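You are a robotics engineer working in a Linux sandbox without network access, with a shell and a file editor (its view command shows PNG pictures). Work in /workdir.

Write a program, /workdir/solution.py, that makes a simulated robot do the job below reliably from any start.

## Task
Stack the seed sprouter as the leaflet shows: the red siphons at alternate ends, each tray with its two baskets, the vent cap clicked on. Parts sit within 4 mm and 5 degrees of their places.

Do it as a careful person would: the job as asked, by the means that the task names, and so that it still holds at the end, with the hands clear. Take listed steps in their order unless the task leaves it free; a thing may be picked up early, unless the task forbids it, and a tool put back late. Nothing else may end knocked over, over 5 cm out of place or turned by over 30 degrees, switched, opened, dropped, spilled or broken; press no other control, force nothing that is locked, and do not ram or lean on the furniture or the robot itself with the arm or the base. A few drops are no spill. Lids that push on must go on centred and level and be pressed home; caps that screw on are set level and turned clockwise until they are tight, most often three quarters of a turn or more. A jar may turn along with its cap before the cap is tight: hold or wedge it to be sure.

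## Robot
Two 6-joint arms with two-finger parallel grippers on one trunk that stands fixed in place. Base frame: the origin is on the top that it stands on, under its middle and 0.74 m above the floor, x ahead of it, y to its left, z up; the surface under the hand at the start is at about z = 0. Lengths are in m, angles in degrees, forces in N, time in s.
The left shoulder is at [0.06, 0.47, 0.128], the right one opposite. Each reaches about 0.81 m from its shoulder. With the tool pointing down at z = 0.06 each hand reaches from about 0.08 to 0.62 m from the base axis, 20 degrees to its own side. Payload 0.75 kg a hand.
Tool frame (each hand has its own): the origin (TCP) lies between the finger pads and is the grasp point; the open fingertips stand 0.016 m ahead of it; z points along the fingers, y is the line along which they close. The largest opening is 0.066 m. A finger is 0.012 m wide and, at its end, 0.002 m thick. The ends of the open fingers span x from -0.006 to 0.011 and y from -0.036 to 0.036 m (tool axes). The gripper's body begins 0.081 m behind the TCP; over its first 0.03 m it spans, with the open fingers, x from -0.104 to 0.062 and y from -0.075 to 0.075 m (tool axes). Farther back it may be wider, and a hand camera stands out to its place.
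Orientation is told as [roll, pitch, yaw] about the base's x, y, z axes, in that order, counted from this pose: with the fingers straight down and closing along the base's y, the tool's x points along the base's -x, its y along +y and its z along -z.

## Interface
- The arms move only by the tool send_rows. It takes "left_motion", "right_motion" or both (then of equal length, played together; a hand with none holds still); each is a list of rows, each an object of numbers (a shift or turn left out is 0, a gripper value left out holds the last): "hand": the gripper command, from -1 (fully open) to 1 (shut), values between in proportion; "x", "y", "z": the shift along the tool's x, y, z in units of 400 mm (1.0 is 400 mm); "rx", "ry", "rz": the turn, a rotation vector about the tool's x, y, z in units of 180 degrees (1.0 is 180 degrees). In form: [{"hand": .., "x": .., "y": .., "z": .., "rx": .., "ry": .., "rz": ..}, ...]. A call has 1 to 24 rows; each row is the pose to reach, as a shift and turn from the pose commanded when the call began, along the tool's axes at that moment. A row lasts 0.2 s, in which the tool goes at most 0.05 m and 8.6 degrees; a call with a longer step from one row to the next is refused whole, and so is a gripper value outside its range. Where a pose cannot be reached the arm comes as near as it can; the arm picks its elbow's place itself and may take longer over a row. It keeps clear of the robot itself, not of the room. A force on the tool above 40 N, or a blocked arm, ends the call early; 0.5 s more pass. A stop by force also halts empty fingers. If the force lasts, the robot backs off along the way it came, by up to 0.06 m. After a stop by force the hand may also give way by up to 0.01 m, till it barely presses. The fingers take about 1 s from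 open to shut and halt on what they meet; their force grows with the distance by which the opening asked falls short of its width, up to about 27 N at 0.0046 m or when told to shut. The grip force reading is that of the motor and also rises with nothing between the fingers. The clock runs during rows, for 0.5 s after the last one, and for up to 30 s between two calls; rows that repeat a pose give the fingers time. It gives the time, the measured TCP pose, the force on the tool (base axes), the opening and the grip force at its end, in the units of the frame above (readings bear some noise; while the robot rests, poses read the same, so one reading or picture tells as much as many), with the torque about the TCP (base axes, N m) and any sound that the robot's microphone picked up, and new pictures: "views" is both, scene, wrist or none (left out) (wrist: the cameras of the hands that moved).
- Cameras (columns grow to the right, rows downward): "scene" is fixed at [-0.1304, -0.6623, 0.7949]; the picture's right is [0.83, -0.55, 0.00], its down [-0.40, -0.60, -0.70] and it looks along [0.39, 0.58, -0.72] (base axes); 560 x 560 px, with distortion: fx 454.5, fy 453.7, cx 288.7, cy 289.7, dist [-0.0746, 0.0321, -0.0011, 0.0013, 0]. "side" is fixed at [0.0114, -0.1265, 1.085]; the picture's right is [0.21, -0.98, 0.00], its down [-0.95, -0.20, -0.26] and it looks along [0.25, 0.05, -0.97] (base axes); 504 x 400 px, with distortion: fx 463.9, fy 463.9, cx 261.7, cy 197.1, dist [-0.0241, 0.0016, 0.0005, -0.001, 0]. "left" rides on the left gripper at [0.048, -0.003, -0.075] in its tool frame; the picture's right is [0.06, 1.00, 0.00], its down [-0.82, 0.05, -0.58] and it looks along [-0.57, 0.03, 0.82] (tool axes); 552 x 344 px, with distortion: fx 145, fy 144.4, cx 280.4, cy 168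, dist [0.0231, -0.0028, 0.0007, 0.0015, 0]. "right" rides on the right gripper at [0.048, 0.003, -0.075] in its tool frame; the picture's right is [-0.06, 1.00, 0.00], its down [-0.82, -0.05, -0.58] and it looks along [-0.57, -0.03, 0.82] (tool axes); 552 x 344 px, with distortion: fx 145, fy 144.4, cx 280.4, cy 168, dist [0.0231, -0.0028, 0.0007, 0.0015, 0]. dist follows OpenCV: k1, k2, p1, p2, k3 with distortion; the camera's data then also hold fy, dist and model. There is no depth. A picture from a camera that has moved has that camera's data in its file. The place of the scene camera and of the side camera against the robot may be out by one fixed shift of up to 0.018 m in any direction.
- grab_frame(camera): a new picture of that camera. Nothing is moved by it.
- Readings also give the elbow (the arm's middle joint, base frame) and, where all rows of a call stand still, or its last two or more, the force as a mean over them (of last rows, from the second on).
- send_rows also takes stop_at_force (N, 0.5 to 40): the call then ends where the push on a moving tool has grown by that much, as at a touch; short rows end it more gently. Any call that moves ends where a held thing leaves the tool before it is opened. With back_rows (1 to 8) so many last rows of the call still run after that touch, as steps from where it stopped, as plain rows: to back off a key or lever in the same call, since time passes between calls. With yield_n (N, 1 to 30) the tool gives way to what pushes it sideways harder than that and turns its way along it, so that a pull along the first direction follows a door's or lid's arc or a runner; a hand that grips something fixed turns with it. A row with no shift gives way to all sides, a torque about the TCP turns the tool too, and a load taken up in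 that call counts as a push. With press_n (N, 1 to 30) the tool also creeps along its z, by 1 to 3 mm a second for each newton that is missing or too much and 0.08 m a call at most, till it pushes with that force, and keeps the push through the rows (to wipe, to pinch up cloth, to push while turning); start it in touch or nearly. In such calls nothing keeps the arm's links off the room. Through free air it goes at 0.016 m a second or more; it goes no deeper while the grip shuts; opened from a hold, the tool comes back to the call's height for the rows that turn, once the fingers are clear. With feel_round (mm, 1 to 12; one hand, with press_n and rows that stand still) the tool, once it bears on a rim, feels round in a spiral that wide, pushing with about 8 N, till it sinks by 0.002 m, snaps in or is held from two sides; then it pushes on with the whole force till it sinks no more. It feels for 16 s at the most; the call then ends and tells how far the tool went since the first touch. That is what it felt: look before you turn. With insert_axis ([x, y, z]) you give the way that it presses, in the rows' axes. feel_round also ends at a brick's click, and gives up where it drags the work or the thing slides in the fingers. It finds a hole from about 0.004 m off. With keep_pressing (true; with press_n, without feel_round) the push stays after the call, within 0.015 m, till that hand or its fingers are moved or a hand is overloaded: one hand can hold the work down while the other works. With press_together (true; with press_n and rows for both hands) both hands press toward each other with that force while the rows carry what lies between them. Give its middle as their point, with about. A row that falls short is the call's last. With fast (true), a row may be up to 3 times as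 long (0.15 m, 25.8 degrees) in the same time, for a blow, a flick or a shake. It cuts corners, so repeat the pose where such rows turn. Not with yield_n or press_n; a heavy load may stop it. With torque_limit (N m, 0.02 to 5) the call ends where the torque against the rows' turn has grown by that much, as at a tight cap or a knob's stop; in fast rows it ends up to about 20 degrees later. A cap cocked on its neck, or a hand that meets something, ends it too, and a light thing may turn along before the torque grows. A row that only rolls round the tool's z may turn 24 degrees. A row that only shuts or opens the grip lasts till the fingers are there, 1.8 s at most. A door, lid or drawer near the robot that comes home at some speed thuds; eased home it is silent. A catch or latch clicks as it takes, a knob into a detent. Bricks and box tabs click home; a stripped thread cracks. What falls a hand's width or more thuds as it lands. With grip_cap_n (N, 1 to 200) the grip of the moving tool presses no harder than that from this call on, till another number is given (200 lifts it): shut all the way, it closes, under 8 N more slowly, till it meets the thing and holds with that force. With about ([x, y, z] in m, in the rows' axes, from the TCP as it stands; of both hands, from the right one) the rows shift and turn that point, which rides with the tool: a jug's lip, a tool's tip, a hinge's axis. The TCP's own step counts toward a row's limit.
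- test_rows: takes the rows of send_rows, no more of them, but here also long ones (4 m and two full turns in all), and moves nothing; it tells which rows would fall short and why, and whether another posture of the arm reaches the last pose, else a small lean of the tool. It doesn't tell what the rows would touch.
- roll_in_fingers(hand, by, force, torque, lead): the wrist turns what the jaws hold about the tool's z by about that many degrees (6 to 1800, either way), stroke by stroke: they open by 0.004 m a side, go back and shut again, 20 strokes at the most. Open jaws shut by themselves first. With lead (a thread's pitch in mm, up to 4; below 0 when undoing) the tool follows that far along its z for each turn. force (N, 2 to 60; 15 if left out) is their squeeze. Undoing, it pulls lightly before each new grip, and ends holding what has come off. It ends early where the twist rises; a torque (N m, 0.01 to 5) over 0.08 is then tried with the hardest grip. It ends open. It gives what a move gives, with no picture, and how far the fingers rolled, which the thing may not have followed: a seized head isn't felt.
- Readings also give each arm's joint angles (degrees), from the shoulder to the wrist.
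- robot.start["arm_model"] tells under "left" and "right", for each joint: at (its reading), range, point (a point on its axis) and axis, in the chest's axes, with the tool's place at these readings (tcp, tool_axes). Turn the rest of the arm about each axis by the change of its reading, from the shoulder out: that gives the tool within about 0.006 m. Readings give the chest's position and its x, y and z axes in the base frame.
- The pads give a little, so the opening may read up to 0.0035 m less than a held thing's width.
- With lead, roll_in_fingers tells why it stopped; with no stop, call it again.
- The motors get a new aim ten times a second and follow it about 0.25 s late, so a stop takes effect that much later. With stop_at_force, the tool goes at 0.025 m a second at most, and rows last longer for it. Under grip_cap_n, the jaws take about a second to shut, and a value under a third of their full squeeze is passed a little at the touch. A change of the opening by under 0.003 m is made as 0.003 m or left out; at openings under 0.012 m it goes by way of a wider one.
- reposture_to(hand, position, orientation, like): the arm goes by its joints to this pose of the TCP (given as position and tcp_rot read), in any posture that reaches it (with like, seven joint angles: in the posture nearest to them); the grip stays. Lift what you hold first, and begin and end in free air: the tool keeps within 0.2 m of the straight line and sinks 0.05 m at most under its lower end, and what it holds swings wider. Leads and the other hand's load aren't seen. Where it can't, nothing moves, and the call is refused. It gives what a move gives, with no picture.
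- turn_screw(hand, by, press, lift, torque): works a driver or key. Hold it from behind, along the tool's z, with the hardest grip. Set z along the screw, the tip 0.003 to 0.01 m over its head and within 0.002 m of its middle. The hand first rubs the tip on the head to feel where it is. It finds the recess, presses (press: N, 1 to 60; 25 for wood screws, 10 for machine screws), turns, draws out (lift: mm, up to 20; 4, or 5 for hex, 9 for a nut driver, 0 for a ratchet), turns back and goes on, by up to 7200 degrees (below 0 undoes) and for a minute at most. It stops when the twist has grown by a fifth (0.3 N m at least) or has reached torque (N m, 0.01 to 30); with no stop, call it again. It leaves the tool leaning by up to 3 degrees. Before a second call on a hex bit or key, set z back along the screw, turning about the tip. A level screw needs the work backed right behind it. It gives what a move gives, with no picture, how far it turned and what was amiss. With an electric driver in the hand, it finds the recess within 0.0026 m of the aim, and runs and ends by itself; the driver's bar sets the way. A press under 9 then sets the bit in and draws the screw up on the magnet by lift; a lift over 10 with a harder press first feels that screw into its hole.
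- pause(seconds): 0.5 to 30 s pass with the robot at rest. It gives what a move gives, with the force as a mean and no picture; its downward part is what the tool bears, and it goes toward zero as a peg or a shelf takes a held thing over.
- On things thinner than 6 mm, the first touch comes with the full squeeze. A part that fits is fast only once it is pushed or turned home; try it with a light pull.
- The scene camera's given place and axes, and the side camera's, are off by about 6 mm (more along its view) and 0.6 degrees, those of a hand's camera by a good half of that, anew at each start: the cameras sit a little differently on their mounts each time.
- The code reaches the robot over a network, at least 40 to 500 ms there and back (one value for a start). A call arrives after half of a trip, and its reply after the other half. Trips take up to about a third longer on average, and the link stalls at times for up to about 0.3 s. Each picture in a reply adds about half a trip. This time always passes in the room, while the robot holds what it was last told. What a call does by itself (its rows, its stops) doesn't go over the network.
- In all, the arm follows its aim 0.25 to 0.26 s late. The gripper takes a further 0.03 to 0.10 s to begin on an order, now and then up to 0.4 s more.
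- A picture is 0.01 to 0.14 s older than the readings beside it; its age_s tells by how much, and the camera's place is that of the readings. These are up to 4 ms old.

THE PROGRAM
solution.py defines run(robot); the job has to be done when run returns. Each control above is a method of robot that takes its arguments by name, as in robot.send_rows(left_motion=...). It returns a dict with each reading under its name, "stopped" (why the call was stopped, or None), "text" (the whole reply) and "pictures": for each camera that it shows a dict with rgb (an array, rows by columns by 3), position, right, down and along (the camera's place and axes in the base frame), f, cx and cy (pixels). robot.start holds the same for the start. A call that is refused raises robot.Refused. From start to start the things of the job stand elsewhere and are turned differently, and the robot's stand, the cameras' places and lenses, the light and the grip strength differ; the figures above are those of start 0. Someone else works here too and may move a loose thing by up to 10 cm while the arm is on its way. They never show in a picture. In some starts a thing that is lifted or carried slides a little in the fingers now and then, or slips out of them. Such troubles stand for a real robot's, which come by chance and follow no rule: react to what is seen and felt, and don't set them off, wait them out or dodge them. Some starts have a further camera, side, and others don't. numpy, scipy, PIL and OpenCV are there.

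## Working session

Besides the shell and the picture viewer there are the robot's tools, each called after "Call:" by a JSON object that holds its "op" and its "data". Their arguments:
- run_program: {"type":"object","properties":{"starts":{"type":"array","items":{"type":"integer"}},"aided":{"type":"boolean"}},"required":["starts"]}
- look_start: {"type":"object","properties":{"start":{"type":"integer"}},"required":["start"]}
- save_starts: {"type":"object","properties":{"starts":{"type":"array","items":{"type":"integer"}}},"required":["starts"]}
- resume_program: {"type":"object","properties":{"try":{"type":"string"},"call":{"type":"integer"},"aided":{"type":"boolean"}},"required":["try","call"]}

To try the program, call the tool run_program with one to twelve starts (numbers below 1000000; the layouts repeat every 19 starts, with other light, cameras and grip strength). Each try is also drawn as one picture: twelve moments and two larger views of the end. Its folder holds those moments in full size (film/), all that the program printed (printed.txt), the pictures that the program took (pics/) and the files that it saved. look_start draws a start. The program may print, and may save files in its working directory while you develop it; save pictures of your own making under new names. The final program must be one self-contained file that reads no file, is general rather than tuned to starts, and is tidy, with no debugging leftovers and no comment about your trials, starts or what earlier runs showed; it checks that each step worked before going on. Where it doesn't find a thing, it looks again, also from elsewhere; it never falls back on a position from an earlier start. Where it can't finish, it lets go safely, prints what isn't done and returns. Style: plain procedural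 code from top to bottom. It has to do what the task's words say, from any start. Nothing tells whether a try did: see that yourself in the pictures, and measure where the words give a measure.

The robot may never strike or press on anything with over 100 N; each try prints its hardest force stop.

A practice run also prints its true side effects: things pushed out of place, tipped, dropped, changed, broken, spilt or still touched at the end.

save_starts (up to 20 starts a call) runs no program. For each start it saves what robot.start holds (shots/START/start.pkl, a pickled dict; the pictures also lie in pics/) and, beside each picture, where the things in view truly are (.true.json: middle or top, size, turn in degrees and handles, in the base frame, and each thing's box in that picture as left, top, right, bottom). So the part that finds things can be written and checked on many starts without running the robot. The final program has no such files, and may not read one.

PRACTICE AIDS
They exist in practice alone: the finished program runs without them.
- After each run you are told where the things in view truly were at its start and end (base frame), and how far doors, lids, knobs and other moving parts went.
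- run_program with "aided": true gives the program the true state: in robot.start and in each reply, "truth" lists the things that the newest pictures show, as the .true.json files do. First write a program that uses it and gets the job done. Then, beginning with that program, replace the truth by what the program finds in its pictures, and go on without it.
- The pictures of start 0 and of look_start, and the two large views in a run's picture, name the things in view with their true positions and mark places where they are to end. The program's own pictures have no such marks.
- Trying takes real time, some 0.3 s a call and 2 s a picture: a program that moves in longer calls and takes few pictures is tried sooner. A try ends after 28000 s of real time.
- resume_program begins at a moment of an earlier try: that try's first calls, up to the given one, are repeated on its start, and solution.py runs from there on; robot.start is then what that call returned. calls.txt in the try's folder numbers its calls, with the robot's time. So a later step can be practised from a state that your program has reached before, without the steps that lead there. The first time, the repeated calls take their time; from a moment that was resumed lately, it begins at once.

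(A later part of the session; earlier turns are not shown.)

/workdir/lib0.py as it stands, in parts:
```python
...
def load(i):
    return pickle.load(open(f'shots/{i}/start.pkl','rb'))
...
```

Call:
{"op": "run_program", "data": {"starts": [0,1,2,3,4,5,6,7,8,9,10,11], "aided": true}}

```text
start 0: the program ran to its end; ended at 62 s after 40 calls; force stops 0; side effects: none; picture: runs/009_start0/film.png
truly, at the start (base frame, m): sprouter dish middle [0.23, -0.02, 0.026], turned -90.0 degrees; sprouter tray middle [0.09, 0.227, 0.023], turned 34.0 degrees; siphon cap middle [0.133, 0.076, 0.015], turned -96.0 degrees; green seed basket middle [0.446, 0.252, 0.015], turned 113.0 degrees; green seed basket middle [0.44, 0.113, 0.015], turned -90.0 degrees; sprouter tray middle [0.07, -0.303, 0.023], turned 175.0 degrees; siphon cap middle [0.126, 0.028, 0.015], turned 156.0 degrees; orange seed basket middle [0.373, 0.011, 0.015], turned -99.0 degrees; orange seed basket middle [0.393, -0.085, 0.015], turned -122.0 degrees; sprouter tray middle [0.293, 0.247, 0.023], turned -90.0 degrees; siphon cap middle [0.126, -0.032, 0.015], turned 75.0 degrees; purple seed basket middle [0.353, -0.195, 0.015], turned 6.0 degrees; purple seed basket middle [0.361, -0.308, 0.015], turned -1.0 degrees; sprouter lid middle [0.244, -0.275, 0.014], turned -83.0 degrees; vent cap middle [0.093, -0.136, 0.011], turned 72.0 degrees; sprouter leaflet middle [0.554, -0.29, 0.133], turned -90.0 degrees
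truly, at the end (base frame, m): sprouter dish middle [0.23, -0.02, 0.026], turned -90.0 degrees; sprouter tray middle [0.09, 0.227, 0.023], turned 34.0 degrees; siphon cap middle [0.133, 0.076, 0.015], turned -96.0 degrees; green seed basket middle [0.446, 0.252, 0.015], turned 113.0 degrees; green seed basket middle [0.44, 0.113, 0.015], turned -90.0 degrees; sprouter tray middle [0.07, -0.303, 0.023], turned 175.0 degrees; siphon cap middle [0.126, 0.028, 0.015], turned 156.0 degrees; orange seed basket middle [0.373, 0.011, 0.015], turned -99.0 degrees; orange seed basket middle [0.393, -0.085, 0.015], turned -122.0 degrees; sprouter tray middle [0.293, 0.247, 0.023], turned -90.0 degrees; siphon cap middle [0.126, -0.032, 0.015], turned 75.0 degrees; purple seed basket middle [0.353, -0.195, 0.015], turned 6.0 degrees; purple seed basket middle [0.361, -0.308, 0.015], turned -1.0 degrees; sprouter lid middle [0.244, -0.275, 0.014], turned -83.0 degrees; vent cap middle [0.093, -0.136, 0.011], turned 72.0 degrees; sprouter leaflet middle [0.554, -0.29, 0.133], turned -90.0 degrees

start 1: the program ran to its end; ended at 59 s after 40 calls; force stops 0; side effects: none; picture: runs/009_start1/film.png
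truly, at the start (base frame, m): sprouter dish middle [0.287, 0.059, 0.026], turned -86.0 degrees; sprouter tray middle [0.061, 0.228, 0.023], turned 1.0 degrees; siphon cap middle [0.077, 0.055, 0.015], turned -165.0 degrees; green seed basket middle [0.441, 0.353, 0.015], turned 114.0 degrees; green seed basket middle [0.399, 0.193, 0.015], turned -174.0 degrees; sprouter tray middle [0.069, -0.216, 0.023], turned 59.0 degrees; siphon cap middle [0.169, 0.138, 0.015], turned -90.0 degrees; orange seed basket middle [0.532, 0.079, 0.015], turned 38.0 degrees; orange seed basket middle [0.419, -0.008, 0.015], turned 29.0 degrees; sprouter tray middle [0.249, 0.285, 0.023], turned -90.0 degrees; siphon cap middle [0.084, -0.014, 0.015], turned 115.0 degrees; purple seed basket middle [0.444, -0.145, 0.015], turned -33.0 degrees; purple seed basket middle [0.45, -0.283, 0.015], turned -17.0 degrees; sprouter lid middle [0.321, -0.166, 0.014], turned 86.0 degrees; vent cap middle [0.206, -0.101, 0.011], turned 1.0 degrees; sprouter leaflet middle [0.604, -0.24, 0.133], turned -90.0 degrees
truly, at the end (base frame, m): sprouter dish middle [0.287, 0.059, 0.026], turned -86.0 degrees; sprouter tray middle [0.061, 0.228, 0.023], turned 1.0 degrees; siphon cap middle [0.077, 0.055, 0.015], turned -165.0 degrees; green seed basket middle [0.441, 0.353, 0.015], turned 114.0 degrees; green seed basket middle [0.399, 0.193, 0.015], turned -174.0 degrees; sprouter tray middle [0.069, -0.216, 0.023], turned 59.0 degrees; siphon cap middle [0.169, 0.138, 0.015], turned -90.0 degrees; orange seed basket middle [0.532, 0.079, 0.015], turned 38.0 degrees; orange seed basket middle [0.419, -0.008, 0.015], turned 29.0 degrees; sprouter tray middle [0.249, 0.285, 0.023], turned -90.0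 degrees; siphon cap middle [0.084, -0.014, 0.015], turned 115.0 degrees; purple seed basket middle [0.444, -0.145, 0.015], turned -33.0 degrees; purple seed basket middle [0.45, -0.283, 0.015], turned -17.0 degrees; sprouter lid middle [0.321, -0.166, 0.014], turned 86.0 degrees; vent cap middle [0.206, -0.101, 0.011], turned 1.0 degrees; sprouter leaflet middle [0.604, -0.24, 0.133], turned -90.0 degrees

start 2: the program ran to its end; ended at 55 s after 40 calls; force stops 0; side effects: none; picture: runs/009_start2/film.png
truly, at the start (base frame, m): sprouter dish middle [0.316, -0.013, 0.026], turned -88.0 degrees; sprouter tray middle [0.226, 0.231, 0.023], turned -95.0 degrees; siphon cap middle [0.226, 0.022, 0.015], turned 97.0 degrees; green seed basket middle [0.511, 0.349, 0.015], turned 31.0 degrees; green seed basket middle [0.539, 0.137, 0.015], turned -109.0 degrees; sprouter tray middle [0.264, -0.261, 0.023], turned -92.0 degrees; siphon cap middle [0.175, 0.101, 0.015], turned 140.0 degrees; orange seed basket middle [0.468, 0.027, 0.015], turned -174.0 degrees; orange seed basket middle [0.467, -0.076, 0.015], turned -83.0 degrees; sprouter tray middle [0.353, 0.239, 0.023], turned -95.0 degrees; siphon cap middle [0.114, 0.082, 0.015], turned 154.0 degrees; purple seed basket middle [0.481, -0.244, 0.015], turned -9.0 degrees; purple seed basket middle [0.468, -0.409, 0.015], turned -64.0 degrees; sprouter lid middle [0.38, -0.221, 0.014], turned -87.0 degrees; vent cap middle [0.192, -0.057, 0.011], turned -179.0 degrees; sprouter leaflet middle [0.644, -0.189, 0.133], turned -89.0 degrees
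truly, at the end (base frame, m): sprouter dish middle [0.316, -0.013, 0.026], turned -88.0 degrees; sprouter tray middle [0.226, 0.231, 0.023], turned -95.0 degrees; siphon cap middle [0.226, 0.022, 0.015], turned 97.0 degrees; green seed basket middle [0.511, 0.349, 0.015], turned 31.0 degrees; green seed basket middle [0.539, 0.137, 0.015], turned -109.0 degrees; sprouter tray middle [0.264, -0.261, 0.023], turned -92.0 degrees; siphon cap middle [0.175, 0.101, 0.015], turned 140.0 degrees; orange seed basket middle [0.468, 0.027, 0.015], turned -174.0 degrees; orange seed basket middle [0.467, -0.076, 0.015], turned -83.0 degrees; sprouter tray middle [0.353, 0.239, 0.023], turned -95.0 degrees; siphon cap middle [0.114, 0.082, 0.015], turned 154.0 degrees; purple seed basket middle [0.481, -0.244, 0.015], turned -9.0 degrees; purple seed basket middle [0.468, -0.409, 0.015], turned -64.0 degrees; sprouter lid middle [0.38, -0.221, 0.014], turned -87.0 degrees; vent cap middle [0.192, -0.057, 0.011], turned -179.0 degrees

start 3: the program ran to its end; ended at 69 s after 40 calls; force stops 0; side effects: none; picture: runs/009_start3/film.png
truly, at the start (base frame, m): sprouter dish middle [0.332, -0.026, 0.026], turned -95.0 degrees; sprouter tray middle [0.176, 0.213, 0.023], turned 122.0 degrees; siphon cap middle [0.142, 0.034, 0.015], turned 123.0 degrees; green seed basket middle [0.514, 0.354, 0.015], turned 149.0 degrees; green seed basket middle [0.523, 0.15, 0.015], turned -55.0 degrees; sprouter tray middle [0.152, -0.178, 0.023], turned 174.0 degrees; siphon cap middle [0.217, 0.082, 0.015], turned -145.0 degrees; orange seed basket middle [0.505, 0.034, 0.015], turned -2.0 degrees; orange seed basket middle [0.465, -0.081, 0.015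], turned -8.0 degrees; sprouter tray middle [0.375, 0.229, 0.023], turned -91.0 degrees; siphon cap middle [0.209, -0.007, 0.015], turned 135.0 degrees; purple seed basket middle [0.461, -0.206, 0.015], turned -5.0 degrees; purple seed basket middle [0.474, -0.315, 0.015], turned 177.0 degrees; sprouter lid middle [0.331, -0.294, 0.014], turned -99.0 degrees; vent cap middle [0.209, -0.058, 0.011], turned -25.0 degrees; sprouter leaflet middle [0.631, -0.334, 0.133], turned -93.0 degrees
truly, at the end (base frame, m): sprouter dish middle [0.332, -0.026, 0.026], turned -95.0 degrees; sprouter tray middle [0.176, 0.213, 0.023], turned 122.0 degrees; siphon cap middle [0.142, 0.034, 0.015], turned 123.0 degrees; green seed basket middle [0.514, 0.354, 0.015], turned 149.0 degrees; green seed basket middle [0.523, 0.15, 0.015], turned -55.0 degrees; sprouter tray middle [0.152, -0.178, 0.023], turned 174.0 degrees; siphon cap middle [0.217, 0.082, 0.015], turned -145.0 degrees; orange seed basket middle [0.505, 0.034, 0.015], turned -2.0 degrees; orange seed basket middle [0.465, -0.081, 0.015], turned -8.0 degrees; sprouter tray middle [0.375, 0.229, 0.023], turned -91.0 degrees; siphon cap middle [0.209, -0.007, 0.015], turned 135.0 degrees; purple seed basket middle [0.461, -0.206, 0.015], turned -5.0 degrees; purple seed basket middle [0.474, -0.315, 0.015], turned 177.0 degrees; sprouter lid middle [0.331, -0.294, 0.014], turned -99.0 degrees; vent cap middle [0.209, -0.058, 0.011], turned -25.0 degrees; sprouter leaflet middle [0.631, -0.334, 0.133], turned -93.0 degrees

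start 4: the program ran to its end; ended at 55 s after 40 calls; force stops 0; side effects: none; picture: runs/009_start4/film.png
truly, at the start (base frame, m): sprouter dish middle [0.264, -0.009, 0.026], turned -85.0 degrees; sprouter tray middle [0.142, 0.226, 0.023], turned -96.0 degrees; siphon cap middle [0.158, 0.082, 0.015], turned -68.0 degrees; green seed basket middle [0.442, 0.319, 0.015], turned -96.0 degrees; green seed basket middle [0.578, 0.128, 0.015], turned -135.0 degrees; sprouter tray middle [0.045, -0.219, 0.023], turned 12.0 degrees; siphon cap middle [0.169, 0.027, 0.015], turned 105.0 degrees; orange seed basket middle [0.378, 0.041, 0.015], turned 174.0 degrees; orange seed basket middle [0.407, -0.063, 0.015], turned -176.0 degrees; sprouter tray middle [0.297, 0.238, 0.023], turned -76.0 degrees; siphon cap middle [0.099, -0.001, 0.015], turned -11.0 degrees; purple seed basket middle [0.373, -0.179, 0.015], turned 7.0 degrees; purple seed basket middle [0.42, -0.293, 0.015], turned -10.0 degrees; sprouter lid middle [0.288, -0.378, 0.014], turned 118.0 degrees; vent cap middle [0.123, -0.088, 0.011], turned -56.0 degrees; sprouter leaflet middle [0.583, -0.263, 0.133], turned -93.0 degrees
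truly, at the end (base frame, m): sprouter dish middle [0.264, -0.009, 0.026], turned -85.0 degrees; sprouter tray middle [0.142, 0.226, 0.023], turned -96.0 degrees; siphon cap middle [0.158, 0.082, 0.015], turned -68.0 degrees; green seed basket middle [0.442, 0.319, 0.015], turned -96.0 degrees; green seed basket middle [0.578, 0.128, 0.015], turned -135.0 degrees; sprouter tray middle [0.045, -0.219, 0.023], turned 12.0 degrees; siphon cap middle [0.169, 0.027, 0.015], turned 105.0 degrees; orange seed basket middle [0.378, 0.041, 0.015], turned 174.0 degrees; orange seed basket middle [0.407, -0.063, 0.015], turned -176.0 degrees; sprouter tray middle [0.297, 0.238, 0.023], turned -76.0 degrees; siphon cap middle [0.099, -0.001, 0.015], turned -11.0 degrees; purple seed basket middle [0.373, -0.179, 0.015], turned 7.0 degrees; purple seed basket middle [0.42, -0.293, 0.015], turned -10.0 degrees; sprouter lid middle [0.288, -0.378, 0.014], turned 118.0 degrees; vent cap middle [0.123, -0.088, 0.011], turned -56.0 degrees; sprouter leaflet middle [0.583, -0.263, 0.133], turned -93.0 degrees

start 5: the program ran to its end; ended at 66 s after 40 calls; force stops 0; side effects: none; picture: runs/009_start5/film.png
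truly, at the start (base frame, m): sprouter dish middle [0.328, -0.026, 0.026], turned -88.0 degrees; sprouter tray middle [0.17, 0.255, 0.023], turned -148.0 degrees; siphon cap middle [0.177, -0.011, 0.015], turned 52.0 degrees; green seed basket middle [0.372, 0.366, 0.015], turned 32.0 degrees; green seed basket middle [0.594, 0.156, 0.015], turned -94.0 degrees; sprouter tray middle [0.153, -0.246, 0.023], turned -121.0 degrees; siphon cap middle [0.124, -0.044, 0.015], turned 143.0 degrees; orange seed basket middle [0.587, 0.006, 0.015], turned 167.0 degrees; orange seed basket middle [0.494, -0.07, 0.015], turned 177.0 degrees; sprouter tray middle [0.378, 0.187, 0.023], turned -94.0 degrees; siphon cap middle [0.239, 0.046, 0.015], turned -90.0 degrees; purple seed basket middle [0.457, -0.195, 0.015], turned -174.0 degrees; purple seed basket middle [0.445, -0.322, 0.015], turned -127.0 degrees; sprouter lid middle [0.311, -0.272, 0.014], turned -93.0 degrees; vent cap middle [0.231, -0.113, 0.011], turned -8.0 degrees; sprouter leaflet middle [0.654, -0.299, 0.133], turned -90.0 degrees
truly, at the end (base frame, m): sprouter dish middle [0.328, -0.026, 0.026], turned -88.0 degrees; sprouter tray middle [0.17, 0.255, 0.023], turned -148.0 degrees; siphon cap middle [0.177, -0.011, 0.015], turned 52.0 degrees; green seed basket middle [0.372, 0.366, 0.015], turned 32.0 degrees; green seed basket middle [0.594, 0.156, 0.015], turned -94.0 degrees; sprouter tray middle [0.153, -0.246, 0.023], turned -121.0 degrees; siphon cap middle [0.124, -0.044, 0.015], turned 143.0 degrees; orange seed basket middle [0.587, 0.006, 0.015], turned 167.0 degrees; orange seed basket middle [0.494, -0.07, 0.015], turned 177.0 degrees; sprouter tray middle [0.378, 0.187, 0.023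], turned -94.0 degrees; siphon cap middle [0.239, 0.046, 0.015], turned -90.0 degrees; purple seed basket middle [0.457, -0.195, 0.015], turned -174.0 degrees; purple seed basket middle [0.445, -0.322, 0.015], turned -127.0 degrees; sprouter lid middle [0.311, -0.272, 0.014], turned -93.0 degrees; vent cap middle [0.231, -0.113, 0.011], turned -8.0 degrees

start 6: the program ran to its end; ended at 57 s after 40 calls; force stops 0; side effects: none; picture: runs/009_start6/film.png
truly, at the start (base frame, m): sprouter dish middle [0.362, -0.04, 0.026], turned -79.0 degrees; sprouter tray middle [0.169, 0.241, 0.023], turned -116.0 degrees; siphon cap middle [0.234, 0.106, 0.015], turned 148.0 degrees; green seed basket middle [0.658, 0.178, 0.015], turned 117.0 degrees; green seed basket middle [0.486, 0.167, 0.015], turned -15.0 degrees; sprouter tray middle [0.108, -0.228, 0.023], turned -141.0 degrees; siphon cap middle [0.165, -0.036, 0.015], turned 7.0 degrees; orange seed basket middle [0.531, 0.036, 0.015], turned 11.0 degrees; orange seed basket middle [0.481, -0.077, 0.015], turned 0.0 degrees; sprouter tray middle [0.366, 0.22, 0.023], turned -78.0 degrees; siphon cap middle [0.156, -0.078, 0.015], turned -93.0 degrees; purple seed basket middle [0.486, -0.191, 0.015], turned 0.0 degrees; purple seed basket middle [0.461, -0.331, 0.015], turned 21.0 degrees; sprouter lid middle [0.325, -0.273, 0.014], turned -74.0 degrees; vent cap middle [0.098, -0.061, 0.011], turned -81.0 degrees; sprouter leaflet middle [0.641, -0.269, 0.133], turned -86.0 degrees
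truly, at the end (base frame, m): sprouter dish middle [0.362, -0.04, 0.026], turned -79.0 degrees; sprouter tray middle [0.169, 0.241, 0.023], turned -116.0 degrees; siphon cap middle [0.234, 0.106, 0.015], turned 148.0 degrees; green seed basket middle [0.658, 0.178, 0.015], turned 117.0 degrees; green seed basket middle [0.486, 0.167, 0.015], turned -15.0 degrees; sprouter tray middle [0.108, -0.228, 0.023], turned -141.0 degrees; siphon cap middle [0.165, -0.036, 0.015], turned 7.0 degrees; orange seed basket middle [0.531, 0.036, 0.015], turned 11.0 degrees; orange seed basket middle [0.481, -0.077, 0.015], turned 0.0 degrees; sprouter tray middle [0.366, 0.22, 0.023], turned -78.0 degrees; siphon cap middle [0.156, -0.078, 0.015], turned -93.0 degrees; purple seed basket middle [0.486, -0.191, 0.015], turned 0.0 degrees; purple seed basket middle [0.461, -0.331, 0.015], turned 21.0 degrees; sprouter lid middle [0.325, -0.273, 0.014], turned -74.0 degrees; vent cap middle [0.098, -0.061, 0.011], turned -81.0 degrees

start 7: the program ran to its end; ended at 68 s after 40 calls; force stops 0; side effects: none; picture: runs/009_start7/film.png
truly, at the start (base frame, m): sprouter dish middle [0.346, -0.022, 0.026], turned -102.0 degrees; sprouter tray middle [0.174, 0.173, 0.023], turned 180.0 degrees; siphon cap middle [0.202, 0.077, 0.015], turned -18.0 degrees; green seed basket middle [0.599, 0.18, 0.015], turned 171.0 degrees; green seed basket middle [0.507, 0.186, 0.015], turned 15.0 degrees; sprouter tray middle [0.178, -0.27, 0.023], turned 65.0 degrees; siphon cap middle [0.166, -0.085, 0.015], turned -144.0 degrees; orange seed basket middle [0.522, 0.064, 0.015], turned -39.0 degrees; orange seed basket middle [0.469, -0.068, 0.015], turned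 2.0 degrees; sprouter tray middle [0.376, 0.218, 0.023], turned -81.0 degrees; siphon cap middle [0.114, -0.099, 0.015], turned -137.0 degrees; purple seed basket middle [0.494, -0.185, 0.015], turned 85.0 degrees; purple seed basket middle [0.494, -0.309, 0.015], turned 25.0 degrees; sprouter lid middle [0.358, -0.262, 0.014], turned -73.0 degrees; vent cap middle [0.213, -0.011, 0.011], turned -43.0 degrees; sprouter leaflet middle [0.654, -0.29, 0.133], turned -90.0 degrees
truly, at the end (base frame, m): sprouter dish middle [0.346, -0.022, 0.026], turned -102.0 degrees; sprouter tray middle [0.174, 0.173, 0.023], turned 180.0 degrees; siphon cap middle [0.202, 0.077, 0.015], turned -18.0 degrees; green seed basket middle [0.599, 0.18, 0.015], turned 171.0 degrees; green seed basket middle [0.507, 0.186, 0.015], turned 15.0 degrees; sprouter tray middle [0.178, -0.27, 0.023], turned 65.0 degrees; siphon cap middle [0.166, -0.085, 0.015], turned -144.0 degrees; orange seed basket middle [0.522, 0.064, 0.015], turned -39.0 degrees; orange seed basket middle [0.469, -0.068, 0.015], turned 2.0 degrees; sprouter tray middle [0.376, 0.218, 0.023], turned -81.0 degrees; siphon cap middle [0.114, -0.099, 0.015], turned -137.0 degrees; purple seed basket middle [0.494, -0.185, 0.015], turned 85.0 degrees; purple seed basket middle [0.494, -0.309, 0.015], turned 25.0 degrees; sprouter lid middle [0.358, -0.262, 0.014], turned -73.0 degrees; vent cap middle [0.213, -0.011, 0.011], turned -43.0 degrees

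start 8: the program ran to its end; ended at 58 s after 40 calls; force stops 0; side effects: none; picture: runs/009_start8/film.png
truly, at the start (base frame, m): sprouter dish middle [0.341, -0.022, 0.026], turned -89.0 degrees; sprouter tray middle [0.198, 0.21, 0.023], turned -171.0 degrees; siphon cap middle [0.196, 0.046, 0.015], turned -120.0 degrees; green seed basket middle [0.501, 0.265, 0.015], turned 19.0 degrees; green seed basket middle [0.531, 0.156, 0.015], turned -6.0 degrees; sprouter tray middle [0.108, -0.232, 0.023], turned 45.0 degrees; siphon cap middle [0.24, 0.008, 0.015], turned -88.0 degrees; orange seed basket middle [0.59, 0.048, 0.015], turned 132.0 degrees; orange seed basket middle [0.45, -0.078, 0.015], turned -5.0 degrees; sprouter tray middle [0.371, 0.186, 0.023], turned -85.0 degrees; siphon cap middle [0.16, -0.013, 0.015], turned -138.0 degrees; purple seed basket middle [0.491, -0.25, 0.015], turned 158.0 degrees; purple seed basket middle [0.424, -0.407, 0.015], turned 67.0 degrees; sprouter lid middle [0.372, -0.238, 0.014], turned -92.0 degrees; vent cap middle [0.254, -0.18, 0.011], turned 84.0 degrees; sprouter leaflet middle [0.657, -0.279, 0.133], turned -90.0 degrees
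truly, at the end (base frame, m): sprouter dish middle [0.341, -0.022, 0.026], turned -89.0 degrees; sprouter tray middle [0.198, 0.21, 0.023], turned -171.0 degrees; siphon cap middle [0.196, 0.046, 0.015], turned -120.0 degrees; green seed basket middle [0.501, 0.265, 0.015], turned 19.0 degrees; green seed basket middle [0.531, 0.156, 0.015], turned -6.0 degrees; sprouter tray middle [0.108, -0.232, 0.023], turned 45.0 degrees; siphon cap middle [0.24, 0.008, 0.015], turned -88.0 degrees; orange seed basket middle [0.59, 0.048, 0.015], turned 132.0 degrees; orange seed basket middle [0.45, -0.078, 0.015], turned -5.0 degrees; sprouter tray middle [0.371, 0.186, 0.023], turned -85.0 degrees; siphon cap middle [0.16, -0.013, 0.015], turned -138.0 degrees; purple seed basket middle [0.491, -0.25, 0.015], turned 158.0 degrees; purple seed basket middle [0.424, -0.407, 0.015], turned 67.0 degrees; sprouter lid middle [0.372, -0.238, 0.014], turned -92.0 degrees; vent cap middle [0.254, -0.18, 0.011], turned 84.0 degrees

start 9: the program ran to its end; ended at 60 s after 40 calls; force stops 0; side effects: none; picture: runs/009_start9/film.png
truly, at the start (base frame, m): sprouter dish middle [0.332, -0.027, 0.026], turned -94.0 degrees; sprouter tray middle [0.176, 0.215, 0.023], turned -91.0 degrees; siphon cap middle [0.182, 0.067, 0.015], turned -79.0 degrees; green seed basket middle [0.553, 0.284, 0.015], turned -68.0 degrees; green seed basket middle [0.612, 0.064, 0.015], turned 146.0 degrees; sprouter tray middle [0.147, -0.23, 0.023], turned 178.0 degrees; siphon cap middle [0.217, -0.06, 0.015], turned -168.0 degrees; orange seed basket middle [0.501, 0.124, 0.015], turned -100.0 degrees; orange seed basket middle [0.455, -0.072, 0.015], turned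 153.0 degrees; sprouter tray middle [0.34, 0.224, 0.023], turned -88.0 degrees; siphon cap middle [0.207, 0.027, 0.015], turned -93.0 degrees; purple seed basket middle [0.485, -0.186, 0.015], turned -18.0 degrees; purple seed basket middle [0.413, -0.398, 0.015], turned 84.0 degrees; sprouter lid middle [0.377, -0.24, 0.014], turned -90.0 degrees; vent cap middle [0.153, -0.057, 0.011], turned 136.0 degrees
truly, at the end (base frame, m): sprouter dish middle [0.332, -0.027, 0.026], turned -94.0 degrees; sprouter tray middle [0.176, 0.215, 0.023], turned -91.0 degrees; siphon cap middle [0.182, 0.067, 0.015], turned -79.0 degrees; green seed basket middle [0.553, 0.284, 0.015], turned -68.0 degrees; green seed basket middle [0.612, 0.064, 0.015], turned 146.0 degrees; sprouter tray middle [0.147, -0.23, 0.023], turned 178.0 degrees; siphon cap middle [0.217, -0.06, 0.015], turned -168.0 degrees; orange seed basket middle [0.501, 0.124, 0.015], turned -100.0 degrees; orange seed basket middle [0.455, -0.072, 0.015], turned 153.0 degrees; sprouter tray middle [0.34, 0.224, 0.023], turned -88.0 degrees; siphon cap middle [0.207, 0.027, 0.015], turned -93.0 degrees; purple seed basket middle [0.485, -0.186, 0.015], turned -18.0 degrees; purple seed basket middle [0.413, -0.398, 0.015], turned 84.0 degrees; sprouter lid middle [0.377, -0.24, 0.014], turned -90.0 degrees; vent cap middle [0.153, -0.057, 0.011], turned 136.0 degrees

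start 10: the program ran to its end; ended at 55 s after 40 calls; force stops 0; side effects: none; picture: runs/009_start10/film.png
truly, at the start (base frame, m): sprouter dish middle [0.272, 0.034, 0.026], turned -85.0 degrees; sprouter tray middle [0.138, 0.258, 0.023], turned -20.0 degrees; siphon cap middle [0.152, 0.149, 0.015], turned -132.0 degrees; green seed basket middle [0.448, 0.372, 0.015], turned -86.0 degrees; green seed basket middle [0.49, 0.207, 0.015], turned -18.0 degrees; sprouter tray middle [0.151, -0.218, 0.023], turned -63.0 degrees; siphon cap middle [0.141, 0.073, 0.015], turned 4.0 degrees; orange seed basket middle [0.464, 0.085, 0.015], turned -156.0 degrees; orange seed basket middle [0.398, -0.03, 0.015], turned -14.0 degrees; sprouter tray middle [0.325, 0.251, 0.023], turned -85.0 degrees; siphon cap middle [0.114, 0.016, 0.015], turned 28.0 degrees; purple seed basket middle [0.415, -0.174, 0.015], turned -4.0 degrees; purple seed basket middle [0.353, -0.389, 0.015], turned -84.0 degrees; sprouter lid middle [0.311, -0.185, 0.014], turned -91.0 degrees; vent cap middle [0.145, -0.055, 0.011], turned 68.0 degrees; sprouter leaflet middle [0.604, -0.24, 0.133], turned -90.0 degrees
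truly, at the end (base frame, m): sprouter dish middle [0.272, 0.034, 0.026], turned -85.0 degrees; sprouter tray middle [0.138, 0.258, 0.023], turned -20.0 degrees; siphon cap middle [0.152, 0.149, 0.015], turned -132.0 degrees; green seed basket middle [0.448, 0.372, 0.015], turned -86.0 degrees; green seed basket middle [0.49, 0.207, 0.015], turned -18.0 degrees; sprouter tray middle [0.151, -0.218, 0.023], turned -63.0 degrees; siphon cap middle [0.141, 0.073, 0.015], turned 4.0 degrees; orange seed basket middle [0.464, 0.085, 0.015], turned -156.0 degrees; orange seed basket middle [0.398, -0.03, 0.015], turned -14.0 degrees; sprouter tray middle [0.325, 0.251, 0.023], turned -85.0 degrees; siphon cap middle [0.114, 0.016, 0.015], turned 28.0 degrees; purple seed basket middle [0.415, -0.174, 0.015], turned -4.0 degrees; purple seed basket middle [0.353, -0.389, 0.015], turned -84.0 degrees; sprouter lid middle [0.311, -0.185, 0.014], turned -91.0 degrees; vent cap middle [0.145, -0.055, 0.011], turned 68.0 degrees; sprouter leaflet middle [0.604, -0.24, 0.133], turned -90.0 degrees

start 11: the program ran to its end; ended at 63 s after 40 calls; force stops 0; side effects: none; picture: runs/009_start11/film.png
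truly, at the start (base frame, m): sprouter dish middle [0.265, -0.028, 0.026], turned -82.0 degrees; sprouter tray middle [0.108, 0.216, 0.023], turned 175.0 degrees; siphon cap middle [0.017, 0.093, 0.015], turned 29.0 degrees; green seed basket middle [0.264, 0.427, 0.015], turned 52.0 degrees; green seed basket middle [0.484, 0.107, 0.015], turned -69.0 degrees; sprouter tray middle [0.028, -0.259, 0.023], turned -171.0 degrees; siphon cap middle [0.137, -0.039, 0.015], turned 142.0 degrees; orange seed basket middle [0.386, 0.059, 0.015], turned 4.0 degrees; orange seed basket middle [0.393, -0.082, 0.015], turned 1.0 degrees; sprouter tray middle [0.275, 0.2, 0.023], turned -94.0 degrees; siphon cap middle [0.136, 0.081, 0.015], turned -24.0 degrees; purple seed basket middle [0.331, -0.209, 0.015], turned -15.0 degrees; purple seed basket middle [0.346, -0.321, 0.015], turned 158.0 degrees; sprouter lid middle [0.212, -0.286, 0.014], turned -95.0 degrees; vent cap middle [0.084, -0.111, 0.011], turned -19.0 degrees; sprouter leaflet middle [0.541, -0.304, 0.133], turned -90.0 degrees
truly, at the end (base frame, m): sprouter dish middle [0.265, -0.028, 0.026], turned -82.0 degrees; sprouter tray middle [0.108, 0.216, 0.023], turned 175.0 degrees; siphon cap middle [0.017, 0.093, 0.015], turned 29.0 degrees; green seed basket middle [0.264, 0.427, 0.015], turned 52.0 degrees; green seed basket middle [0.484, 0.107, 0.015], turned -69.0 degrees; sprouter tray middle [0.028, -0.259, 0.023], turned -171.0 degrees; siphon cap middle [0.137, -0.039, 0.015], turned 142.0 degrees; orange seed basket middle [0.386, 0.059, 0.015], turned 4.0 degrees; orange seed basket middle [0.393, -0.082, 0.015], turned 1.0 degrees; sprouter tray middle [0.275, 0.2, 0.023], turned -94.0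 degrees; siphon cap middle [0.136, 0.081, 0.015], turned -24.0 degrees; purple seed basket middle [0.331, -0.209, 0.015], turned -15.0 degrees; purple seed basket middle [0.346, -0.321, 0.015], turned 158.0 degrees; sprouter lid middle [0.212, -0.286, 0.014], turned -95.0 degrees; vent cap middle [0.084, -0.111, 0.011], turned -19.0 degrees; sprouter leaflet middle [0.541, -0.304, 0.133], turned -90.0 degrees
```

```bash
cd /workdir && cat runs/009_start3/dbg.txt && cat > devq.py <<'E'
import pickle, cv2, numpy as np, importlib, sys
def load_src(*extra):
    import glob
    src=''.join(open(f).read() for f in sorted(glob.glob('/workdir/src/p*.py')))
    g={}; exec(compile(src,'/workdir/tmp/all.py','exec'),g); open('/workdir/tmp/all.py','w').write(src); return g
def tile(ims,cols,out='tmp/a.png'):
    H=max(i.shape[0] for i in ims);W=max(i.shape[1] for i in ims)
    ims=[cv2.copyMakeBorder(i,0,H-i.shape[0],0,W-i.shape[1],0) for i in ims]
    while len(ims)%cols: ims.append(ims[0]*0)
    cv2.imwrite(out,np.vstack([np.hstack(ims[i:i+cols]) for i in range(0,len(ims),cols)]))
np.set_printoptions(precision=2,suppress=True,linewidth=220)
E
python - <<'E'
from devq import *
L=pickle.load(open('runs/009_start3/log.pkl','rb'))
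tile([list(r['pictures'].values())[0]['rgb'][:240,:,::-1] for n,k,r in L if n=='grab_frame'],3)
E
```

```text
left 7.1 [ 0.15 -0.23 -0.3  -0.    0.54  0.01] [ 0.    0.23  0.    0.   -0.54  0.   -0.15  0.    0.3   0.    0.   -0.01]
left 10.0 [-0.23  0.05  0.08  0.06  0.41 -0.15] [ 0.    0.23 -0.08 -0.06 -0.54  0.15  0.08 -0.05  0.3   0.   -0.41 -0.01]
left 13.2 [-0.08 -0.07 -0.04  0.2  -0.15 -0.13] [ 0.08  0.23 -0.04 -0.06 -0.54  0.28  0.08  0.03  0.3  -0.19 -0.26 -0.01]
left 15.9 [ 0.18 -0.06  0.23 -0.08 -0.23  0.19] [ 0.08  0.23 -0.27  0.02 -0.3   0.09 -0.1   0.08  0.3  -0.19 -0.26 -0.01]
left 19.7 [ 0.02  0.05  0.5  -0.37  0.01  0.01] [ 0.06  0.18 -0.27  0.02 -0.31  0.09 -0.1   0.08 -0.2   0.17 -0.26 -0.02]
left 23.1 [ 0.02 -0.1  -0.14  0.03  0.01  0.41] [ 0.06  0.18 -0.14 -0.01 -0.31  0.09 -0.11  0.18 -0.2   0.17 -0.28 -0.43]
left 26.9 [-0.03  0.32 -0.45  0.06  0.04 -0.64] [ 0.09 -0.14 -0.14 -0.01 -0.31  0.09 -0.11  0.18  0.25  0.12 -0.32  0.2 ]
left 30.4 [ 0.02 -0.4   0.33 -0.04 -0.14  0.05] [ 0.09  0.25 -0.14  0.03 -0.17  0.04 -0.13  0.18 -0.08  0.12 -0.32  0.2 ]
left 33.2 [ 0.08  0.11 -0.01 -0.1  -0.2  -0.1 ] [ 0.01  0.25 -0.12  0.03 -0.17  0.14 -0.13  0.07 -0.08  0.21 -0.12  0.2 ]
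right 39.5 [-0.11 -0.45  0.05 -0.16  0.43 -0.3 ] [ 0.11  0.44  0.    0.16 -0.43  0.3   0.    0.   -0.05  0.    0.    0.  ]
right 42.4 [-0.01  0.19 -0.07  0.06  0.39 -0.22] [ 0.12  0.44  0.07  0.16 -0.43  0.3   0.   -0.18 -0.05 -0.06 -0.39  0.22]
right 45.6 [-0.16 -0.09  0.04  0.41 -0.03  0.23] [ 0.12  0.44  0.03 -0.25 -0.43  0.3   0.16 -0.09 -0.05 -0.06 -0.36 -0.01]
right 48.4 [ 0.04 -0.29  0.01 -0.12  0.11 -0.05] [ 0.08  0.44  0.02 -0.25 -0.54  0.3   0.16  0.2  -0.05  0.05 -0.36  0.04]
right 52.2 [ 0.28  0.53 -0.12 -0.18  0.01  0.35] [ 0.08 -0.08  0.02 -0.07 -0.55 -0.06 -0.11  0.2   0.06  0.05 -0.36  0.04]
right 55.5 [-0.06 -0.03  0.19  0.03 -0.25 -0.36] [ 0.14 -0.08 -0.16 -0.07 -0.55  0.31 -0.11  0.23  0.06  0.02 -0.12  0.04]
right 59.2 [ 0.03 -0.1   0.06 -0.2   0.29  0.17] [ 0.14  0.02 -0.16 -0.07 -0.55  0.14 -0.14  0.23  0.    0.22 -0.41  0.04]
right 62.8 [ 0.07 -0.2   0.17  0.55 -0.22  0.08] [ 0.07  0.21 -0.16 -0.07 -0.33  0.14 -0.14  0.23 -0.16 -0.33 -0.41 -0.04]
right 65.6 [-0.21  0.48 -0.33  0.28 -0.15 -0.27] [ 0.07  0.21  0.17 -0.35 -0.33  0.14  0.07 -0.24 -0.16 -0.33 -0.26  0.23]
```

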